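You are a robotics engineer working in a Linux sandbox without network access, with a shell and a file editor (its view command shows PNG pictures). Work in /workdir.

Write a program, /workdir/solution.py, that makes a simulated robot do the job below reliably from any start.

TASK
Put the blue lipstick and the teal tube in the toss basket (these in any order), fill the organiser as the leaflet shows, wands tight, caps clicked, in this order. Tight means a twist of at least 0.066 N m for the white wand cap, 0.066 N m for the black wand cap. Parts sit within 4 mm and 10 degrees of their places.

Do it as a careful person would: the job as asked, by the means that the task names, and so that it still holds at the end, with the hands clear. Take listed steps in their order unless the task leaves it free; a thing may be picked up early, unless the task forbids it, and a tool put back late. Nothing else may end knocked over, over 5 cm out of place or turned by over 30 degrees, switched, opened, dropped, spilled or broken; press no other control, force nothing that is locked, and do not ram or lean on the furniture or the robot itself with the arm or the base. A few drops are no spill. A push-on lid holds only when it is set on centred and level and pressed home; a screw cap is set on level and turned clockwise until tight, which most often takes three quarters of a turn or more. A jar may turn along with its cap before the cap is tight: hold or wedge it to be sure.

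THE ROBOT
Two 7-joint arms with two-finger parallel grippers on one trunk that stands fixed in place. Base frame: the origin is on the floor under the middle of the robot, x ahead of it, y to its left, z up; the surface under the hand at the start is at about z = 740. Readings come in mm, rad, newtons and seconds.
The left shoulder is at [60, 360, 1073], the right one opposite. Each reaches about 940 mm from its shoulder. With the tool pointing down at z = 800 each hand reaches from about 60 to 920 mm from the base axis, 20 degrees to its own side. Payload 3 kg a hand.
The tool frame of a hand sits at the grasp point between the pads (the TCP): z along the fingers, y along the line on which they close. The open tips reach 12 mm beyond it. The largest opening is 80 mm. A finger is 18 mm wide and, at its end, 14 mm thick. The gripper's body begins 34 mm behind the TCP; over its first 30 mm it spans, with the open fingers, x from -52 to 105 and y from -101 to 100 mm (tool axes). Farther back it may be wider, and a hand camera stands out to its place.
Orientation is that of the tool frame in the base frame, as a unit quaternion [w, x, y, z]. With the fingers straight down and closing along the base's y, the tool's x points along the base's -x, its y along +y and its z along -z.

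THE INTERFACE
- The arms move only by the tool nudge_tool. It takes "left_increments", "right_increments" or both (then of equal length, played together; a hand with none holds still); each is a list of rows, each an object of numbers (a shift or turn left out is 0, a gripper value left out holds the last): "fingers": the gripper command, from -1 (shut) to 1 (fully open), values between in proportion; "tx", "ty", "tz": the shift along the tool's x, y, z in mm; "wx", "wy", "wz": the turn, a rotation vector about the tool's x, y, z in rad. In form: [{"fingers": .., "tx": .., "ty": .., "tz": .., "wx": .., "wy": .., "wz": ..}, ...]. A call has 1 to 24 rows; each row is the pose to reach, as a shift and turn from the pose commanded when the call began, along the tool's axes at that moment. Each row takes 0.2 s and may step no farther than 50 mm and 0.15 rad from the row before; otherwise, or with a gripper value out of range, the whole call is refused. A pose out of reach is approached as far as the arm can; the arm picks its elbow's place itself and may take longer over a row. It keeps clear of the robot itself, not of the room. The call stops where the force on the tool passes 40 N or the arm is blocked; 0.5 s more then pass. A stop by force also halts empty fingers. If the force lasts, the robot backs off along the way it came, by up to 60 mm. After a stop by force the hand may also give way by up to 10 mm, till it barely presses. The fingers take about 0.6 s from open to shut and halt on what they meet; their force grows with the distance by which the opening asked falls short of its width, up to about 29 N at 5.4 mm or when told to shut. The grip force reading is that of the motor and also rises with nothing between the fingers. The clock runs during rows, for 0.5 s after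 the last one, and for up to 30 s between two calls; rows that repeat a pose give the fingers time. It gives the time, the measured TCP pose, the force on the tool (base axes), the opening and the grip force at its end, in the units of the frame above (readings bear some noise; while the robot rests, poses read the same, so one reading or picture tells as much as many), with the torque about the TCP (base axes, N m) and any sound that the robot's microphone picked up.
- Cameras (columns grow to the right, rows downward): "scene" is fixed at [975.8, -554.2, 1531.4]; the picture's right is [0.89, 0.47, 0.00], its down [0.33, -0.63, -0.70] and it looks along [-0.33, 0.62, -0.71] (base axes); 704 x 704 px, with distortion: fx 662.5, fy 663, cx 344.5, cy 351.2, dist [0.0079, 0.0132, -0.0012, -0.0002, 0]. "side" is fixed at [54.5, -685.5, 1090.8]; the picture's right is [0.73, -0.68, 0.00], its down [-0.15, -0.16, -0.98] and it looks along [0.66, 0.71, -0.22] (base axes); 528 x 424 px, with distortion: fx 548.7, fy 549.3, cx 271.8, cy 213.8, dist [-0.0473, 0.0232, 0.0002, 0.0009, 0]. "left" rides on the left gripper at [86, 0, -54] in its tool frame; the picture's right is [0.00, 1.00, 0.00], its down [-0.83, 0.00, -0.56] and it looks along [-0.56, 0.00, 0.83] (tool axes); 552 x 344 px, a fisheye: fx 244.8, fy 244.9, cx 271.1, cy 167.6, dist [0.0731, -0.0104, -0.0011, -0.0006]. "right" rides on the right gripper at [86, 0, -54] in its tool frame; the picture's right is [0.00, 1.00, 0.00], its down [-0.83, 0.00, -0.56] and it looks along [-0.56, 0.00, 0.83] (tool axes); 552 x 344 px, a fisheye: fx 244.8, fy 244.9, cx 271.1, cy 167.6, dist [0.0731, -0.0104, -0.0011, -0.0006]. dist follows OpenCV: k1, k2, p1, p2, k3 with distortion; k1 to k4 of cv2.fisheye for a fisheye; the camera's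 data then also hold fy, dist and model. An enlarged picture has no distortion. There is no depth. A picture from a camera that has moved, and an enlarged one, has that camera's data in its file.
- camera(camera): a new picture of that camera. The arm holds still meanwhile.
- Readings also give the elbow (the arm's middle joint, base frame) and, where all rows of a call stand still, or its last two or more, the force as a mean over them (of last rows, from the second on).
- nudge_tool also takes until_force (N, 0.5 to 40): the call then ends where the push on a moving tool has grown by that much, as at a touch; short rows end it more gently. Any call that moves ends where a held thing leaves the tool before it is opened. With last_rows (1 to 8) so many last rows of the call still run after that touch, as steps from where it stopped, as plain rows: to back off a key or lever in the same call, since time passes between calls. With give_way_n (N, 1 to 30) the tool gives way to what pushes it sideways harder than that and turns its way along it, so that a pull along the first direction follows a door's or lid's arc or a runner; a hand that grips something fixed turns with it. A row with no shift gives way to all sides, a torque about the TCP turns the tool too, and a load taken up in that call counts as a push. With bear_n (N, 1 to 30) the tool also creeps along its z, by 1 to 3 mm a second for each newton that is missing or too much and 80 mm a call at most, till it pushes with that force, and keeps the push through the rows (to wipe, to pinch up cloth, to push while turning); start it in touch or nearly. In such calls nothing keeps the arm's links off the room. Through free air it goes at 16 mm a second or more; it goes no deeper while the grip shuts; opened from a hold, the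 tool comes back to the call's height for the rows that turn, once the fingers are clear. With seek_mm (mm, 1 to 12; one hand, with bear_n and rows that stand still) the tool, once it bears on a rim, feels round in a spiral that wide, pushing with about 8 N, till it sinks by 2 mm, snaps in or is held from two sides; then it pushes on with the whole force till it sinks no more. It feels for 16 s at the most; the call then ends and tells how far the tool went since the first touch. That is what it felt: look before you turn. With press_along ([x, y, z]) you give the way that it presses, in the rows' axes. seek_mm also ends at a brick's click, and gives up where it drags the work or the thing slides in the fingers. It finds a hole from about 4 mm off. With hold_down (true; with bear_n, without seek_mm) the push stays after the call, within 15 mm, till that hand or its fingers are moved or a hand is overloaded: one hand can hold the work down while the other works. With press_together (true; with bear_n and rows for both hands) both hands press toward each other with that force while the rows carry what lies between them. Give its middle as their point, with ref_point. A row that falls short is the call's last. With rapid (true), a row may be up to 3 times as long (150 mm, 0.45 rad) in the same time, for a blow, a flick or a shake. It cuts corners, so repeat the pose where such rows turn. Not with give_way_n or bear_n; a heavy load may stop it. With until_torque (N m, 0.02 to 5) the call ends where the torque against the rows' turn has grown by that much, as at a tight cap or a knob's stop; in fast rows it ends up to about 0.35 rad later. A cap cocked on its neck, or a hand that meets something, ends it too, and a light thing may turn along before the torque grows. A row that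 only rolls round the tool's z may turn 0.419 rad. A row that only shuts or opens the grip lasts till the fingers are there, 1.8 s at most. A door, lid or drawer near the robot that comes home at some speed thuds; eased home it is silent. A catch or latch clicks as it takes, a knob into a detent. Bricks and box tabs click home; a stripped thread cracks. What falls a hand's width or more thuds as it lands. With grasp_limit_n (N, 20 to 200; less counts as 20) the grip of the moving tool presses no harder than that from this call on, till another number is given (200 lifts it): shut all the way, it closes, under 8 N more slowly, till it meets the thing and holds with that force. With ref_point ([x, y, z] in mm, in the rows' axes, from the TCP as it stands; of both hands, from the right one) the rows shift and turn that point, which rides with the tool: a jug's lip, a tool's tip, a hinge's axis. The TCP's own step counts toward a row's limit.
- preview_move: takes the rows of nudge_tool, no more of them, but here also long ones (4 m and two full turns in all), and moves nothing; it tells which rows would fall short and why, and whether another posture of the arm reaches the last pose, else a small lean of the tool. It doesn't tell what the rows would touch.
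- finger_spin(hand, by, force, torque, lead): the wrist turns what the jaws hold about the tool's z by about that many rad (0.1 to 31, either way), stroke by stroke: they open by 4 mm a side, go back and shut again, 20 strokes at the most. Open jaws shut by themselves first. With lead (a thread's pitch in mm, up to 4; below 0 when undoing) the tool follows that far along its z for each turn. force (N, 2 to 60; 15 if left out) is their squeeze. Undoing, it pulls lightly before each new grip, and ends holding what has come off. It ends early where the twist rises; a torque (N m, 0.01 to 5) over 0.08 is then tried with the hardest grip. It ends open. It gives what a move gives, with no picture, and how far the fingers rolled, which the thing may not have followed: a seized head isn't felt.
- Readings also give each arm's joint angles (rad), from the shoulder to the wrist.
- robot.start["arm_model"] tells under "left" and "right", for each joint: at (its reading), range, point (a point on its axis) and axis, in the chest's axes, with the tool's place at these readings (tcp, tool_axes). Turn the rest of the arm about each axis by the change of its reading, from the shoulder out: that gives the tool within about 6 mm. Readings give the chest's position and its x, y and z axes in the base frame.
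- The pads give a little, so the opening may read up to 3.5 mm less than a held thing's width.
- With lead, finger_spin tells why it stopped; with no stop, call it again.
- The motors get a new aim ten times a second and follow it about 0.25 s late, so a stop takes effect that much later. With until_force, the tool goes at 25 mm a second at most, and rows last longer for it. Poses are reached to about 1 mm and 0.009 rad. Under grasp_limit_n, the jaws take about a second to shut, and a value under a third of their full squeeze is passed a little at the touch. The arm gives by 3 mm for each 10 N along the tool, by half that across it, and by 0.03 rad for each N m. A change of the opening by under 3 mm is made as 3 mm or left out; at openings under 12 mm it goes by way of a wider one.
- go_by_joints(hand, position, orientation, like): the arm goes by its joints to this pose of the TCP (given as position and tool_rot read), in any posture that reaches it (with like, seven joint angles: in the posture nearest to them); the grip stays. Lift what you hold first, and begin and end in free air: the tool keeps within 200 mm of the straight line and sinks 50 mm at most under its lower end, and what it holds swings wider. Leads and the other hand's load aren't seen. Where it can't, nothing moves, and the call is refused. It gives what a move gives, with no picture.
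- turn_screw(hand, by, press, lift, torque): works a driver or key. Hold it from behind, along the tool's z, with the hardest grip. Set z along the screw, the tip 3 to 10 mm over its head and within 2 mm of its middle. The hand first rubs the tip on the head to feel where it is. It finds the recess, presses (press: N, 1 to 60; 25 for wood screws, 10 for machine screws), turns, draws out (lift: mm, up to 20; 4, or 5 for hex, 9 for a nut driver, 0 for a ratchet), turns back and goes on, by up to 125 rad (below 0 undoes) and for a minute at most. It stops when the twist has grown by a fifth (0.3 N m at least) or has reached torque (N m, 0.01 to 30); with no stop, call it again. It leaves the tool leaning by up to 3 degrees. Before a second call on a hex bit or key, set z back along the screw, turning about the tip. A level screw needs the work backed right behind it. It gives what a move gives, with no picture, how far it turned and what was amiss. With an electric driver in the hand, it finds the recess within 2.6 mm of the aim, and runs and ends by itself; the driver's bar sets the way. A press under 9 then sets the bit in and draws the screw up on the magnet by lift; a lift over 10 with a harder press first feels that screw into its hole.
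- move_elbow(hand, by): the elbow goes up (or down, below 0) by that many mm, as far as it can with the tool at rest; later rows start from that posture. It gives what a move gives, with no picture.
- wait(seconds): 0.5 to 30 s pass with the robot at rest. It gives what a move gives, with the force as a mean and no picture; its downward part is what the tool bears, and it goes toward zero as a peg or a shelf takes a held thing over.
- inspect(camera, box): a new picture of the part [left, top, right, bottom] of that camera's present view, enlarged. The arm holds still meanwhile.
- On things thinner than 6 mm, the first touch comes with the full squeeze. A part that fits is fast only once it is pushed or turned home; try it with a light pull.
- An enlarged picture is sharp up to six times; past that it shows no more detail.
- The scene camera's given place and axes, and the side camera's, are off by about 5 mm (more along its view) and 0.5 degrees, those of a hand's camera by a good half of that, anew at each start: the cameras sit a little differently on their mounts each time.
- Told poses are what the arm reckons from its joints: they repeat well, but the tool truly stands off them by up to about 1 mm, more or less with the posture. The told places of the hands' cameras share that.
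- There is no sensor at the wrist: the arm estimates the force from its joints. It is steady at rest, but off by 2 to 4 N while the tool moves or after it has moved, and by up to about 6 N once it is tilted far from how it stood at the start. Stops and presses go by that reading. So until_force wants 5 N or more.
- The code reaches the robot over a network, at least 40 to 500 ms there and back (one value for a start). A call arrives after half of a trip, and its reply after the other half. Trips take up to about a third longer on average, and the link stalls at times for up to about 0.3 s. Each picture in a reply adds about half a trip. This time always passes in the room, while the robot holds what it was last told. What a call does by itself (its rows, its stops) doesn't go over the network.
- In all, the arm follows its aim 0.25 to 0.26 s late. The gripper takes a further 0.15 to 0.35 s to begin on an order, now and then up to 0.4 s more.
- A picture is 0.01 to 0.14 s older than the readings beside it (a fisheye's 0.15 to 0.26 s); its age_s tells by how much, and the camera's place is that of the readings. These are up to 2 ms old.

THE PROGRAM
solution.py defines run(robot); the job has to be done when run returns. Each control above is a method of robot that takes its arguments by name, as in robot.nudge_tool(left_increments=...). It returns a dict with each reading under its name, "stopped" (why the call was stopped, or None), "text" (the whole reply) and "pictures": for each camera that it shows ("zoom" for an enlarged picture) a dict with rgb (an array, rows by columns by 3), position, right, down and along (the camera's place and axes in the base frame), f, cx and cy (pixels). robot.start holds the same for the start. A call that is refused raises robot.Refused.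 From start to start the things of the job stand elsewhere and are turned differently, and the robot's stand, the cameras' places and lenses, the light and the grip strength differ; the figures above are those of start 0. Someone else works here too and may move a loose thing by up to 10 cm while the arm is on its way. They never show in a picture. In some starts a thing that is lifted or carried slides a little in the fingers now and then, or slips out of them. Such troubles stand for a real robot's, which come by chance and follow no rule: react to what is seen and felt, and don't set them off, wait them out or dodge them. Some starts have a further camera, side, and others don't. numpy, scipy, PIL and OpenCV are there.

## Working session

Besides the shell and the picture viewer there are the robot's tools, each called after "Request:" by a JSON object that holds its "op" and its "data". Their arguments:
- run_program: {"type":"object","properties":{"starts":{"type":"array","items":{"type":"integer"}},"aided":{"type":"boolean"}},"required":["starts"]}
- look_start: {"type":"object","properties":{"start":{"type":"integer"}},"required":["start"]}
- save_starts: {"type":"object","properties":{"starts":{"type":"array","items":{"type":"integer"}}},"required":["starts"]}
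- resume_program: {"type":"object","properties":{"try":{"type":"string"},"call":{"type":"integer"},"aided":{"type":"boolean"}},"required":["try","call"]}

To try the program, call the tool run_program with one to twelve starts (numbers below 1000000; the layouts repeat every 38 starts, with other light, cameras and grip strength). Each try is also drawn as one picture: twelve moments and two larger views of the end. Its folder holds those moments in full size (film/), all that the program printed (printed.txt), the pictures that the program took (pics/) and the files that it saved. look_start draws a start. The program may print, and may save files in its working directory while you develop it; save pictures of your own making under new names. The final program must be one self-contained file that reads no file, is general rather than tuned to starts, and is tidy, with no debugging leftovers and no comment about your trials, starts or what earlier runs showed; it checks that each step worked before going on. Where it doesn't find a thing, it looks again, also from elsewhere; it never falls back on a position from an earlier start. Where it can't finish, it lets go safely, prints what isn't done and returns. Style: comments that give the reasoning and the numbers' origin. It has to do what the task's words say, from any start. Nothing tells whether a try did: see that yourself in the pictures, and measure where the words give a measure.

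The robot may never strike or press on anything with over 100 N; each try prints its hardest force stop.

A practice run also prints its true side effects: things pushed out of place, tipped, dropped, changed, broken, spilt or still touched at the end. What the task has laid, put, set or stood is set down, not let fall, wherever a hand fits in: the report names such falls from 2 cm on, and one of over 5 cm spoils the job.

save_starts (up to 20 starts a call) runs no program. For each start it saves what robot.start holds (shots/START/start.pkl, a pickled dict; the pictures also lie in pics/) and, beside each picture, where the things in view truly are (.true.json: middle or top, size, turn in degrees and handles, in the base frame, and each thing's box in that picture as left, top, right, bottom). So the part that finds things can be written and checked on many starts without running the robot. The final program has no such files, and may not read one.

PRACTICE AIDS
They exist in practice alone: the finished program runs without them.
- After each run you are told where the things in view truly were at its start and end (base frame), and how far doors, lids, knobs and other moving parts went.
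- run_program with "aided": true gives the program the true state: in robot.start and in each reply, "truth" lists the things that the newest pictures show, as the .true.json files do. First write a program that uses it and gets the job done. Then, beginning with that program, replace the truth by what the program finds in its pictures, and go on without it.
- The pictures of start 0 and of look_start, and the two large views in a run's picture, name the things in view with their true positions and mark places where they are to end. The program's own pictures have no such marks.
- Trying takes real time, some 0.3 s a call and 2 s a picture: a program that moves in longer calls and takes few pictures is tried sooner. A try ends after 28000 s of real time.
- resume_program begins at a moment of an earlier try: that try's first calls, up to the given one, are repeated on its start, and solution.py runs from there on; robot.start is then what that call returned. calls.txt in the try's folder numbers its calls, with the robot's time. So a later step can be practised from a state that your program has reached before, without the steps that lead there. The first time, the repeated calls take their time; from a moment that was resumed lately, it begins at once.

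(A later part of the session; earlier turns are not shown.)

```bash
cd /workdir; cat src/d_arm.py
```

```text
# ----------------------------------------------------------------------------- the arms
# The fingers point down. `yaw` turns the hand about the vertical (at 0 the camera is on the
# robot's side and the fingers close along y); it is not wrapped, as the wrist can't turn
# endlessly. `tilt` leans the fingers away from the camera's side, about the line they close on.
class Pose(namedtuple('Pose', 'position yaw tilt')):
    def axes(self):
        return turn(Z, self.yaw) @ np.diag([-1.0, 1, -1]) @ turn(Y, -self.tilt)

    def shifted(self, shift):
        return Pose(self.position + shift, self.yaw, self.tilt)

    def at_height(self, z):
        return self.shifted((z - self.position[2]) * Z)

    def apart(self, other):
        """In mm, with a degree counted as one."""
        return np.linalg.norm(other.position - self.position) + math.hypot(other.yaw - self.yaw, other.tilt - self.tilt)

    def towards(self, other, step=45, angle=7.5):
        """Poses on the way to the other; the steps keep under a row's 50 mm and 0.15 rad."""
        count = max(1, math.ceil(max(np.linalg.norm(other.position - self.position) / step,
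                                     math.hypot(other.yaw - self.yaw, other.tilt - self.tilt) / angle)))
        return [Pose(*(a + (b - a) * i / count for a, b in zip(self, other))) for i in range(1, count + 1)]


MAX_TILT = 52  # beyond this the hand's body comes lower than its fingers


def tilt_for(up):
    """The tilt at which that direction (tool axes) points up."""
    return math.degrees(math.atan2(-up[0], -up[2]))


def holding(held, foot, yaw, lying=False):
    """The pose at this yaw that has the held thing (a body in tool axes) upright, or lying, at `foot`."""
    tilt = tilt_for(held.axes[:, 2])
    pose = Pose(foot, yaw, tilt - math.copysign(90 * lying, tilt))
    return pose.shifted(-pose.axes @ held.foot)


def in_hand(name, grip, tilt, ahead=0.0):
    """A thing in tool axes, held at the height `grip` so that it is upright at that tilt. The pads
    reach past the TCP, so a tilted hand can also take a thing whose axis is a little `ahead`."""
    axes = Pose(None, 0, tilt).axes.T
    return Body(name, axes @ (ahead * X - grip * Z), axes)


class Arm:
    """One arm with its hand and its camera."""
    STRETCH = 716  # shoulder to wrist: 719 by the arm's model, less a margin from the straight elbow

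    def __init__(self, robot, hand):
        self.robot, self.hand, self.side = robot, hand, 1 if hand == 'left' else -1
        start = robot.start
        self.shoulder = start['chest position'] + np.array(start['arm_model'][hand]['point'][0]) @ start['chest axes']
        self.home = Pose(np.array([330, 500 * self.side, 1030.0]), 0, 0)  # out of the other's way
        self.pose, self.clicked = Pose(None, 0.0, 0.0), False
        self.held = None  # the thing in the fingers, as a body in tool axes
        self.snags = []   # the poses at which it was blocked
        self.read(start)
        self.first_joints = self.joints
        self.mount, self.white = np.zeros(6), np.full(3, 150)
        self.lens = self.view(start['pictures'][hand])

    def read(self, reply):
        w, *xyz = reply[f'{self.hand}_tool_rot']
        self.axes = Rotation.from_quat([*xyz, w]).as_matrix()
        self.gap = reply[f'{self.hand}_finger_gap']
        yaw = self.pose.yaw + wrap(bearing(self.axes[:, 1]) - 90 - self.pose.yaw)
        self.pose = Pose(np.array(reply[f'{self.hand}_position'], float), yaw, tilt_for(self.axes[2]))
        self.joints = [float(angle) for angle in reply[f'{self.hand}_joint angles']]
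        self.force = reply[f'{self.hand}_ft_force'][2]  # its vertical part
        self.clicked |= 'snap' in reply['text']
        if self.held and (self.gap < 2 or 'left the tool' in (reply['stopped'] or '')):
            name, self.held = self.held.name, None
            raise Trouble(f'the {name} slipped out of the fingers')
        return reply

    def winding(self):
        """Near the shoulder the arm's three lengthwise joints wind up; each ends at 2.86 rad."""
        return max(map(abs, self.joints[:5:2]))

    def unwind(self):
        """From high up, where the hand is free to swing, it goes home into a posture like its first."""
        *xyz, w = Rotation.from_matrix(self.home.axes).as_quat().tolist()
        reply = self.robot.go_by_joints(hand=self.hand, position=self.home.position.tolist(),
                                        orientation=[w, *xyz], like=self.first_joints)
        self.pose = self.home
        self.read(reply)

    def stretch(self, pose):
        """The wrist is 207 behind the TCP and 88 off the tool's axis, towards the shoulder."""
        line = pose.position - self.shoulder
        along = line @ pose.axes[:, 2]
        return math.hypot(along - 207, math.sqrt(max(line @ line - along ** 2, 0)) - 88)

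    def wrist(self, pose):
        """The wrist's place, as an upright pose whose x points to the shoulder."""
        line, axis = self.shoulder - pose.position, pose.axes[:, 2]
        return Pose(pose.position - 207 * axis + 88 * unit(line - (line @ axis) * axis), bearing(-line), 0)

    def twist(self, pose):
        """How far the last joint is from the middle of its range, which is 164 degrees either
        way. That middle lies 45 degrees inward of the way the arm points."""
        return pose.yaw - bearing(pose.position - self.shoulder) + 45 * self.side

    def leeway(self, pose):
        """How much farther it could go: outwards, and across towards the other hand at its home."""
        return min(self.STRETCH - self.stretch(pose), 270 + self.side * pose.position[1])

    def reaches(self, pose):
        return abs(pose.tilt) < MAX_TILT and abs(self.twist(pose)) < 158 and self.stretch(pose) > 260 and self.leeway(pose) > 0

    def send(self, shifts, turns, **options):
        """Shifts (base axes) and turns (tool axes) are counted from the measured pose, so each
        move also takes out what the one before it missed."""
        rows = [dict(zip(('tx', 'ty', 'tz', 'wx', 'wy', 'wz'), map(float, (*shift @ self.axes, *rotation))))
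                for shift, rotation in zip(shifts, turns)]
        return self.read(self.robot.nudge_tool(**{f'{self.hand}_increments': rows}, **options))

    def relative(self, start, poses, **options):
        """Moves as from `start` through the poses. Counted from a pose that it was sent to, the
        arm doesn't press ever harder against a thing that keeps it from getting there."""
        return self.send([p.position - start.position for p in poses],
                         [Rotation.from_matrix(start.axes.T @ p.axes).as_rotvec() for p in poses], **options)

    def follow(self, poses, **options):
        """Goes through the poses, in calls of at most 24 rows and less than half a turn."""
        while True:
            poses = self.pose.towards(poses[0]) + poses[1:]
            rows = list(itertools.takewhile(lambda p: abs(p.yaw - self.pose.yaw) < 165, poses[:24]))
            reply = self.send([p.position - self.pose.position for p in rows],
                              [Rotation.from_matrix(self.axes.T @ p.axes).as_rotvec() for p in rows], **options)
            if reply['stopped']:
                raise Blocked(f"a move was stopped: {reply['stopped']}")
            if self.pose.apart(rows[-1]) > 6:
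                self.settle()
                if self.pose.apart(rows[-1]) > 6:
                    raise Blocked(f'the {self.hand} arm fell short of a pose')
            poses = poses[len(rows):]
            if not poses:
                return

    def go(self, pose, step=45, angle=7.5, **options):
        self.follow(self.pose.towards(pose, step, angle), **options)

    def slide(self, shift, step, **options):
        """A straight move that leaves the orientation alone."""
        count = min(24, int(np.linalg.norm(shift) / step) + 1)
        return self.send([shift * (i + 1) / count for i in range(count)], np.zeros((count, 3)), **options)

    def rise_to(self, z):
        if self.slide(max(z - self.pose.position[2], 1) * Z, 10)['stopped']:
            raise Trouble(f'the {self.hand} hand is held back')

    def set_gap(self, gap, **options):
        rows = [{'fingers': min(gap, 80) / 40 - 1}, {}, {}]
        return self.read(self.robot.nudge_tool(**{f'{self.hand}_increments': rows}, **options))

    def settle(self):
        """A picture is older than the pose told with it, so the arm must have come to rest."""
        for _ in range(8):
            before = self.pose.position
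            reply = self.read(self.robot.wait(seconds=0.5))
            if np.linalg.norm(self.pose.position - before) < 0.25:
                break
        return reply

    def view(self, picture):
        return View(picture, (self.pose.position, self.axes, self.gap), self.white, self.mount)

    def look(self):
        self.settle()
        return self.view(self.robot.camera(camera=self.hand)['pictures'][self.hand])

    def zoom(self, points, margin=12):
        """An enlarged picture of the points; a box under a sixth of the picture adds no detail."""
        self.settle()
        self.lens.remount(self.mount)
        pixels = self.lens.project(self.lens.tool[0] + (points - self.pose.position) @ self.axes @ self.lens.tool[1].T)
        size = np.array(self.lens.picture['rgb'].shape[1::-1])
        pixels = np.clip(pixels, 0, size)
        half = int(np.clip(np.ptp(pixels, axis=0).max() / 2 + margin, size[0] / 12, size[1] / 2 - 1))
        u, v = np.clip((pixels.min(0) + pixels.max(0)) / 2, half, size - half).astype(int).tolist()
        box = [u - half, v - half, u + half, v + half]
        return self.view(self.robot.inspect(camera=self.hand, box=box)['pictures']['zoom'])

    def load(self):
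        """The held thing in the base frame."""
        return Body(self.held.name, self.pose.position + self.axes @ self.held.foot, self.axes @ self.held.axes)

    def grasp(self, body):
        """Notes a thing that the jaws have shut on, and tells whether they are on its flats. They
        centre it, and in that case have turned it square. The pads give by up to 2.5 mm."""
        up, foot = body.axes[:, 2] @ self.axes, (body.foot - self.pose.position) @ self.axes
        grip, square = -foot @ up, abs(self.gap - body.kind.width) < 2.5 or not body.kind.period
        axes = Pose(None, 0, tilt_for(up)).axes.T if square else self.axes.T @ body.axes
        self.held = Body(body.name, (foot + grip * up) * (1, 0, 1) - grip * axes[:, 2], axes)
        return square

    def hold(self, body):
        self.held = Body(body.name, (body.foot - self.pose.position) @ self.axes, self.axes.T @ body.axes)
```

```bash
cd /workdir; cat src/e_plan.py
```

```text
# ----------------------------------------------------------------------------- planning
# Where a thing is to go: the name of what takes it (None for the table), the place of its
# foot, its yaw (None if any will do), the height of its foot as it enters, and whether it lies.
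class Goal(namedtuple('Goal', 'base foot yaw entry lying', defaults=[False])):
    def body(self, name):
        """The thing as it rests there."""
        return resting(name, (*self.foot[:2], TABLE) if self.lying else self.foot, self.yaw or 0, self.lying)


Plan = namedtuple('Plan', 'cost arm pose')
NO_PLAN = Plan(math.inf, None, None)
TILTS = (0, 5, 10, -10, 15, 20, -20, 25, -25, 30, -30, 35, -35, 40, -40, 47, -47)
HARD = 8                      # a plan that costs more than this is worth clearing the way for
EYE = np.array([86, 0, -54])  # the hand camera in tool axes
FOREARM = np.array([[(-70, -120, -200), (150, 120, 70)]])  # a box round the wrist and the forearm's end
RELEASE = 5                   # the fingers open this much wider than the thing to let it go
REGRIP = 8                    # and this much to come down on a wand between its neighbours
SEAT = 15.7                   # a wand's tip over its bottle's foot, when set on but not screwed
PULL = 46                     # the organiser may be moved by up to 50 mm
SCREW_GRIP = 84               # high on the cap, so that only the fingers' slim ends pass its neighbours


def cheapest(plans):
    return min((NO_PLAN, *plans), key=lambda plan: plan.cost)


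def opening(body, pose):
    """The gap that clears by 5 mm a side what of the thing passes between the fingers; by 3 mm
    a lying one, which a graze can't topple."""
    local = (body.skin - pose.position) @ turn(Z, pose.yaw)
    return 2 * abs(local[abs(local[:, 0]) < 16, 1]).max() + (6 if body.lying else 10)


def fouls(held):
    """Whether the held thing would reach into the hand's body."""
    points, boxes = held.skin[:, None], hand_boxes(0)[6:]
    return ((points > boxes[:, 0] - 3) & (points < boxes[:, 1] + 3)).all(2).any()


def depths(pose, boxes):
    """The height of the lowest corner of each box (tool axes), counted from the TCP."""
    return np.minimum(boxes[:, 0] * pose.axes[2], boxes[:, 1] * pose.axes[2]).sum(1)


def clearances(pose, boxes, points):
    """The distance of each box from the points and from the table."""
    low = depths(pose, boxes) + pose.position[2]
    local = pose.axes.T @ (points[points[:, 2] > low.min() - 30] - pose.position).T
    lows, highs = np.ascontiguousarray(boxes.transpose(1, 2, 0))[..., None]  # x, y, z first, which is faster
    local = local.compress(((local > lows.min(1) - 30) & (local < highs.max(1) + 30)).all(0), 1)[:, None]
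    out = np.maximum(lows - local, local - highs)
    distance = np.sqrt((np.maximum(out, 0) ** 2).sum(0)) + np.minimum(out.max(0), 0)
    return np.minimum(distance.min(1, initial=30), low - TABLE)


class Room:
    """What is known of the table, and the choice of poses and ways on it."""

    def __init__(self, arms):
        self.arms = arms
        self.things = {}  # name: body, for all that is not in a hand
        self.bases = {}   # name: the name of what it stands in or on
        self.last = {}    # name: the body as it was before it was taken or lost
        self.holes = {}   # wand: the goal that puts it back in the stand
        self.leaflet = None
        self.sheet = self.clutter = self.clear = np.zeros((0, 3))

    def update(self, body):
        """Notes a thing's new place; what stands in or on it goes along."""
        old, self.things[body.name] = self.things.get(body.name), body
        if self.bases.get(body.name) == 'stand':
            self.holes[body.name] = Goal('stand', body.foot, body.yaw, TABLE + self.things['stand'].height)
        for name in self.contents(body.name):
            self.update(wand_in(body, name) if body.name == 'stand' else
                        self.things[name].moved(body.foot - old.foot, turn(Z, body.yaw - old.yaw), old.foot))

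    def renew(self, fit):
        """Takes a survey's word for a big thing only if it is new or has moved: close looks are truer."""
        old = self.things.get(fit.body.name)
        if not old or np.linalg.norm(old.skin - fit.body.skin, axis=1).max() > 6:
            self.update(fit.body)

    def contents(self, name):
        return [part for part, base in self.bases.items() if base == name]

    def forget(self, name):
        self.bases.pop(name, None)
        if name in self.things:
            self.last[name] = self.things.pop(name)

    def places(self, name):
        """The goals that are meant for a thing, as far as they are ready for it."""
        goals = [self.holes[name]] if name in self.holes else []
        if name in CELLS or BASES[name] in self.bases:
            goals.append(self.goal(name, BASES[name]))
        return goals

    def admit(self, body):
        """Notes a thing that was lost. It may have fallen into one of its places."""
        for goal in self.places(body.name):
            if body.lean < 8 and np.linalg.norm(body.foot - goal.foot) < 4.5:
                self.bases[body.name] = goal.base
        if body.name in TOSS and self.things['basket'].distance(body.middle) < 0:
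            self.bases[body.name] = 'basket'
        self.update(body)

    def without(self, *names):
        """A copy to plan in."""
        room = copy.copy(self)
        room.things = {body.name: body for body in self.others(*names)}
        return room

    def loose(self):
        """The names of the things that are in no place meant for them."""
        return [name for name in ORDER if name in self.things and name not in self.bases]

    def others(self, *names):
        return [body for body in self.things.values() if body.name not in names]

    def obstacles(self, *names):
        return np.vstack([self.sheet] + [body.skin for body in self.others(*names)])

    def goal(self, name, base, lying=False):
        body = self.things[base]
        top = body.foot[2] + body.height
        if base == 'basket' and lying:  # lengthwise, and as deep as the fingers surely fit
            return Goal(base, body.point((-KINDS[name].parts[-1].z1 / 2, 0, 37)), body.yaw, top, True)
        if base == 'basket':
            return Goal(base, body.point((48 * TOSS.index(name) - 24, 0, 2)), None, top)
        if base == 'organiser':
            return Goal(base, body.point((*CELLS[name], CELL_FLOOR)), body.yaw if KINDS[name].period else None, top)
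        if name in WANDS:  # square to the row, so that the jaws later open between the rows
            return Goal(base, body.point(SEAT * Z), self.things['organiser'].yaw, top)
        case, sleeve, _ = body.kind.parts
        return Goal(base, body.point(case.z1 * Z), None, body.foot[2] + sleeve.z1)

    def cost(self, arm, pose, gap, points, watched):
        """Infinite if the pose is out of reach or the hand would touch something; else it grows
        as clearance and reach run short, or if the camera's sight of `watched` is blocked.
        The hand comes straight down, so only its lowest pose needs to be checked."""
        if not (arm.reaches(pose) and arm.reaches(pose.shifted(110 * Z))):
            return math.inf
        boxes = hand_boxes(gap)
        room = clearances(pose, boxes, points)
        fingers, rest = room[:6].min(), room[6:].min()
        if fingers < 0.5 or rest < 2.5 or clearances(arm.wrist(pose), FOREARM, points)[0] < 0:
            return math.inf
        sight = pose.position + pose.axes @ EYE + 35 * Z - watched
        along = np.clip((points - watched) @ sight / (sight @ sight), 0.1, 1)
        blocked = np.linalg.norm(points - watched - along[:, None] * sight, axis=1).min(initial=6) < 6
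        clutter = clearances(pose, boxes, self.clutter).min()  # its hull is too big, so it only counts against
        return (2 * math.exp(-fingers / 3) + 3 * math.exp(-rest / 6) + 2 * math.exp(-max(clutter, -10) / 10)
                + 1.8 * math.exp(-arm.leeway(pose) / 20) + blocked
                + abs(pose.tilt) / 100 + (arm.twist(pose) / 180) ** 4
                + 5 * sum(pose.apart(snag) < 70 for snag in arm.snags))

    def nearby(self, point, *names):
        points = self.obstacles(*names)
        return points[np.linalg.norm((points - point)[:, :2], axis=1) < 380]

    def best_pick(self, arm, body, held, limit):
        """The jaws close level, best straight across the thing and on its flats, but up to `limit`
        degrees askew. The tube is round enough to be taken from any side."""
        points, plans = self.nearby(body.foot, body.name), []
        grip, up = -held.foot @ held.axes[:, 2] * Z, body.axes[:, 2]
        for yaw in body.yaw + np.arange(-360, 361, 4.5 if limit > 40 else 9):
            ahead, across, _ = turn(Z, yaw).T
            pose = Pose(body.point(grip), yaw, wrap(tilt_for(held.axes[:, 2]) - bearing((up[2], up @ ahead))))
            skew, roll = math.degrees(math.asin(min(abs(up @ across), 1))), bearing(across @ body.axes)
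            if not body.lying:
                skew += {0: 0, 90: abs(wrap(roll, 90)), 180: min(abs(wrap(roll, 180)), 25)}[body.kind.period]
            if skew < limit + 0.1 and abs(pose.tilt) < MAX_TILT:
                pose = pose.shifted(-pose.axes @ held.point(grip))
                cost = self.cost(arm, pose, opening(body, pose), points, body.point(0.6 * body.height * Z))
                plans.append(Plan(cost + min(1.5 * (skew / 15) ** 2, 1 + skew / 30), arm, pose))
        return cheapest(plans)

    def best_place(self, arm, held, goal):
        points, watched = self.nearby(goal.foot, held.name), np.r_[goal.foot[:2], goal.entry + 12]
        if goal.yaw is None:  # the steps include those square to the rows, between which the hand just fits
            yaws = self.things['organiser'].yaw % 10 + np.arange(-270, 270, 10)
        else:
            yaws = goal.yaw + np.arange(-360, 361, 90)
        poses = [holding(held, goal.foot, yaw, goal.lying) for yaw in yaws]
        if goal.lying:
            poses = [pose for pose in poses if abs(wrap(bearing(pose.axes @ held.axes[:, 2]) - goal.yaw)) < 45]
        return cheapest(Plan(self.cost(arm, pose, held.kind.width + RELEASE, points, watched), arm, pose) for pose in poses)

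    @staticmethod
    def ways_to_hold(body, goal):
        """As (cost, the thing in tool axes). A lying thing is righted by swinging the hand from one
        side of the vertical to the other; `ahead` keeps the fingertips off the table then. Such a
        grip is at the pads' corner, so the thing is better stood up and taken anew than fitted."""
        if body.lying and goal.base in (None, 'basket'):  # anywhere along its firm, thick parts
            grips = [z for z in np.arange(5, body.height, 9) if body.kind.part_at(z).foot[0] > 7]
            for grip, side, tilt in itertools.product(grips, (1, -1) if goal.lying else (0,), range(-50, 51, 10)):
                held = in_hand(body.name, grip, 90 * side + tilt, side * (4.5 + abs(tilt) / 13))
                if not fouls(held):
                    yield ((grip - np.mean(grips)) / 30) ** 2 + 2 * (not goal.lying), held
        for rank, grip in enumerate(() if goal.lying else body.kind.grips):
            cost = 0.3 * rank ** 2 + 3 * (body.lying and goal.base in ('organiser', *CELLS))
            if body.lying:
                yield from ((cost, in_hand(body.name, grip, tilt, 8)) for tilt in (43, 40, 50))
            for ahead, tilt in itertools.product((0, 7), TILTS):
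                if tilt >= -20 or goal.base in (None, 'basket'):  # else it hides its own foot and the hole
                    yield cost + ahead / 7, in_hand(body.name, grip, tilt, ahead * tilt / 45)
        if body.name in WANDS.values() and not body.lying and not goal.base:
            for tilt in range(0, 41, 2):  # by the neck, with the pads' lowest corner just over the shoulder
                yield 2.5, in_hand(body.name, 58.7 + 12 * math.cos(math.radians(tilt)) + 9 * math.sin(math.radians(tilt)), tilt)

    def best_grip(self, body, goal):
        """The pick that costs least together with the placing it leads to."""
        ways = [(cost, held) for cost, held in self.ways_to_hold(body, goal)
                if abs(abs(tilt_for(held.axes[:, 2])) - body.lean) < MAX_TILT]
        best, limit = NO_PLAN, 45 if goal.lying or not (goal.base or body.lying) else 25
        for (cost, held), arm in itertools.product(sorted(ways, key=lambda way: way[0]), self.arms):
            if cost < best.cost:
                cost += self.best_place(arm, held, goal).cost
            if cost < best.cost:
                pick = self.best_pick(arm, body, held, limit)
                best = cheapest([best, pick._replace(cost=pick.cost + cost)])
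        return best

    def route(self, name):
        """The next leg for a thing, as (goal, grip) with the cost of all legs. It goes by way of a
        resting place where one grip doesn't suit both ends, or one arm doesn't reach both. A thing
        that lies where it can't be righted is first laid elsewhere, with its head towards the robot."""
        body = self.things[name]
        goal = self.goal(name, BASES[name], body.lying and name == 'teal tube')  # too flat to be righted
        legs = [(goal, self.best_grip(body, goal))]
        if legs[0][1].cost > 3 and self.bases.get(name) != 'stand':
            rest = self.free_spot(name, True) if goal.lying else self.resting_place(name)
            onward = 1 + self.best_grip(rest.body(name), goal).cost
            first = self.best_grip(body, rest)
            legs.append((rest, first._replace(cost=first.cost + onward)))
            if body.lying and first.cost > 9 and not goal.lying:
                turned, first = self.aside(name)
                legs.append((turned, first._replace(cost=first.cost + 5 + onward)))  # righting costs about 5
        return min(legs, key=lambda leg: leg[1].cost)

    def aside(self, name):
        """The leg that takes a thing to a free spot as it is, standing or lying."""
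        goal = self.free_spot(name, self.things[name].lying)
        return goal, self.best_grip(self.things[name], goal)

    def best_stroke(self, cap, last):
        """Where to begin a clockwise sweep about a wand's axis, and its angle: half a turn if the
        hand is clear and in reach all the way, else a quarter. 10 degrees are kept to turn back.
        The jaws are open only at its ends, where they should not face a neighbour, since those
        stand a mm off. The arm that came `last` is preferred."""
        points, best = self.nearby(cap.foot, cap.name, WANDS[cap.name]), (NO_PLAN, 0)
        for sweep, tilt, arm, yaw in itertools.product((180, 90), (0, 10, 20, 30, 40), self.arms,
                                                       cap.yaw + np.arange(-360, 361, 90)):
            held, cost = in_hand(cap.name, SCREW_GRIP, tilt), 0
            extra = 180 / sweep + (arm is not last) / 2 + abs(wrap(yaw - self.things['organiser'].yaw, 180)) / 90
            for t in range(-10, sweep + 1, 10):
                if cost < best[0].cost:
                    pose = holding(held, cap.foot, yaw - t)
                    gap = cap.kind.width + {0: REGRIP, sweep: RELEASE}.get(t, 0)
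                    cost = max(cost, self.cost(arm, pose, gap, points, pose.position + 50 * Z) + extra)
            if cost < best[0].cost:
                best = Plan(cost, arm, holding(held, cap.foot, yaw)), sweep
        return best

    def best_hook(self):
        """How to drag the empty organiser towards the robot, as (plan, gap, shift). A finger dips
        8 mm into each of two cells, near the line of the pull so that it doesn't turn. A finger of
        18 mm fits a cell of 21 at up to 10 degrees of tilt."""
        organiser, best = self.things['organiser'], (NO_PLAN, 0, None)
        points = self.nearby(organiser.foot, 'organiser')
        cells = [organiser.point((*cell, organiser.height - 4)) for cell in CELLS.values()]
        pairs = [(a, b) for a, b in itertools.combinations(cells, 2) if np.linalg.norm(b - a) < 50]
        for aside in (0, -30, 30):
            way = turn(Z, aside) @ -X
            if (organiser.moved(PULL * way).distance(points) < np.minimum(organiser.distance(points), 8)).any():
                continue
            for (a, b), arm, tilt, t in itertools.product(pairs, self.arms, (0, 5, 10), range(-270, 271, 180)):
                pose = Pose((a + b) / 2, bearing(b - a) + t, tilt)
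                pose, gap = pose.shifted(-8 * pose.axes[:, 2]), np.linalg.norm(b - a) - 14
                cost = abs(aside) / 15 + tilt / 10 + abs(np.cross(way, pose.position - organiser.foot)[2]) / 30
                if cost < best[0].cost:
                    cost += max(self.cost(arm, pose.shifted(s * PULL * way), gap, points, pose.position) for s in (0, 0.5, 1))
                if cost < best[0].cost:
                    best = Plan(cost, arm, pose), gap, PULL * way
        return best

    def best_push(self, name):
        """For a lying thing with no room beside it: how the shut fingers can push it lengthwise
        to where it can be taken, as (plan, shift). They start 20 mm off its end, 3 mm up."""
        body, best, room = self.things[name], (NO_PLAN, None), self.without()
        points = self.nearby(body.foot, name)
        for end, aside in itertools.product((0, 1), (0, -15, 15)):
            yaw = body.yaw + 180 * end + aside
            way, length = turn(Z, yaw) @ X, 0
            while length < 160 and body.moved(length * way).distance(points).min() > -3:
                length += 32
                room.things[name] = body.moved(length * way)
                if room.aside(name)[1].cost < HARD + 2:
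                    break
            else:
                continue
            for arm, t, tilt, off in itertools.product(self.arms, range(-450, 271, 45), range(-45, 46, 15), (0, -6, 6)):
                pose = Pose(body.point(end * body.height * Z) - 20 * way + off * np.cross(Z, way), yaw + t, tilt)
                pose = pose.shifted(-6 * pose.axes[:, 2]).at_height(body.skin[:, 2].min() + 3 - depths(pose, hand_boxes(0))[0])
                cost = length / 64 + abs(aside) / 15 + abs(off) / 6 + abs(wrap(t, 90)) / 30
                for share in np.linspace(0, length + 8, length // 16 + 1):
                    if cost < best[0].cost:
                        cost += self.cost(arm, pose.shifted(share * way), 0, points, body.middle) / (length // 16 + 1)
                if cost < best[0].cost:
                    best = Plan(cost, arm, pose), (length + 8) * way
        return best

    def rehearsal(self):
        """For each step: the name, the goal, and the room as it will be when its turn comes."""
        room = self.without()
        for name in ORDER:
            goal = room.goal(name, BASES[name])
            yield name, goal, room
            room.things[name] = goal.body(name)

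    def organiser_is_awkward(self):
        """Whether, where it stands, some step would leave the hands little room or reach."""
        for name, goal, room in self.without(*LOOSE).rehearsal():
            placed = goal.body(name)
            costs = (cost + room.best_place(arm, held, goal).cost for cost, held in self.ways_to_hold(placed, goal) for arm in self.arms)
            if name not in TOSS and all(cost > 3 for cost in costs):
                return True
            if name in WANDS and room.best_stroke(placed, None)[0].cost > 5:
                return True
        return False

    def hemmed_in(self):
        """The things that will be much harder to take once the steps before them are done. Where
        it is hard, other loose things would be cleared away, now as well as later."""
        names = []
        for name, goal, room in self.rehearsal():
            if name in self.loose() and (later := room.route(name)[1].cost) > 4:
                spare = [other for other in self.loose() if other != name and later > HARD]
                if spare:
                    later = room.without(*set(spare) & set(ORDER[ORDER.index(name):])).route(name)[1].cost
                spot, now = self.without(*spare).aside(name)
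                if now.cost + room.best_grip(spot.body(name), goal).cost + 2 < later:
                    names.append(name)
        return names

    def blockers(self, name, cost_of):
        """The fewest loose things without which a move on `name` is no longer hard, from the front.
        `cost_of` gives that move's cost in a room."""
        if cost_of(self) < HARD:
            return []
        names = [other for other in self.loose() if other != name]
        bearable = max(HARD, cost_of(self.without(*names)) + 2)
        for other in sorted(names, key=lambda n: -np.linalg.norm(self.things[n].foot - self.things[name].foot)):
            if cost_of(self.without(*set(names) - {other})) <= bearable:
                names.remove(other)
        return sorted(names, key=lambda n: self.things[n].foot[0])

    def lookouts(self, name, watched):
        """Poses, above everything, from which a hand camera sees that point of the thing from
        close: the best first, and each from another side."""
        points = self.nearby(watched, name)
        arms = sorted(self.arms, key=lambda arm: np.linalg.norm(arm.shoulder - watched))
        poses = [Pose(watched, yaw, tilt) for yaw in range(-180, 181, 30) for tilt in (0, 20, 35)]
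        poses = [pose.shifted(pose.axes[:, 2] * (TABLE + 150 - watched[2]) / pose.axes[2, 2]) for pose in poses]
        plans = [Plan(self.cost(arm, pose, 40, points, watched) + arms.index(arm), arm, pose) for arm in arms for pose in poses]
        while (best := cheapest(plans)).arm:
            yield best
            plans = [plan for plan in plans if abs(wrap(plan.pose.yaw - best.pose.yaw)) > 50]

    def free_spot(self, name, lying=False):
        """A goal on the open table, within easy reach of both arms."""
        points = np.vstack([self.obstacles(name)[::4], self.clutter])
        spots = self.clear[::3]
        room = cKDTree(points[:, :2]).query(spots[:, :2])[0]
        room = np.minimum(room, 40 + spots[:, 0] - spots[:, 0].min(initial=AREA[1]))  # nothing should roll off the edge
        reach = np.max([np.linalg.norm((spots - arm.shoulder)[:, :2], axis=1) for arm in self.arms], 0)
        if not len(spots) or room.max() < 45:
            raise Trouble('there is no free spot on the table')
        spot = spots[np.argmax(np.minimum(room, 120) - 0.3 * reach)]
        return Goal(None, spot + (20, 0, GIRTH), 180, TABLE, True) if lying else Goal(None, spot, None, TABLE)

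    def resting_place(self, name):
        return self.holes[name] if name in WANDS else self.free_spot(name)

    def way(self, arm, goal):
        """Poses up, across and down: as low as passes all that is known by 20 mm and any small thing
        that has been moved unseen, and drawn back towards the shoulder if there is no room to turn
        the hand where it is."""
        boxes, start = hand_boxes(arm.gap), arm.pose
        if arm.held:
            boxes = np.vstack([boxes, [[arm.held.skin.min(0), arm.held.skin.max(0)]]])
        if start.at_height(0).apart(goal.at_height(0)) < 10:  # a mere correction
            over = goal.at_height(max(start.position[2], goal.position[2]))
            return start.towards(over) + over.towards(goal)
        points, best = self.obstacles(), (-math.inf, None)
        level = TABLE + 105 - min(depths(pose, boxes).min() for pose in (start, goal))
        for back, rise in sorted(itertools.product((0, 60, 140), range(0, 225, 25)), key=sum):
            ends = [pose.at_height(max(pose.position[2], level + rise)) for pose in (start, goal)]
            drawn = [pose.shifted(back * unit((arm.shoulder - pose.position) * (1, 1, 0))) for pose in ends]
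            corners = [ends[0], *drawn, ends[1]] if back else ends
            across = [pose for a, b in zip(corners, corners[1:]) for pose in a.towards(b, 20, 10)]
            room = min(20, 3 * (arm.STRETCH + 10 - max(map(arm.stretch, across))))
            for pose in across:
                if room > best[0]:
                    room = min(room, clearances(pose, boxes, points).min(),
                               max(8, clearances(pose, boxes, self.clutter).min()))
            if room > best[0]:
                best = room, [start, *corners, goal]
            if room >= 20:
                break
        if best[0] < 3:
            raise Trouble('there is no clear way for the hand')
        # The arm cuts corners, so each is held for one more row.
        return [pose for a, b in zip(best[1], best[1][1:]) for pose in a.towards(b) + [b]]
```

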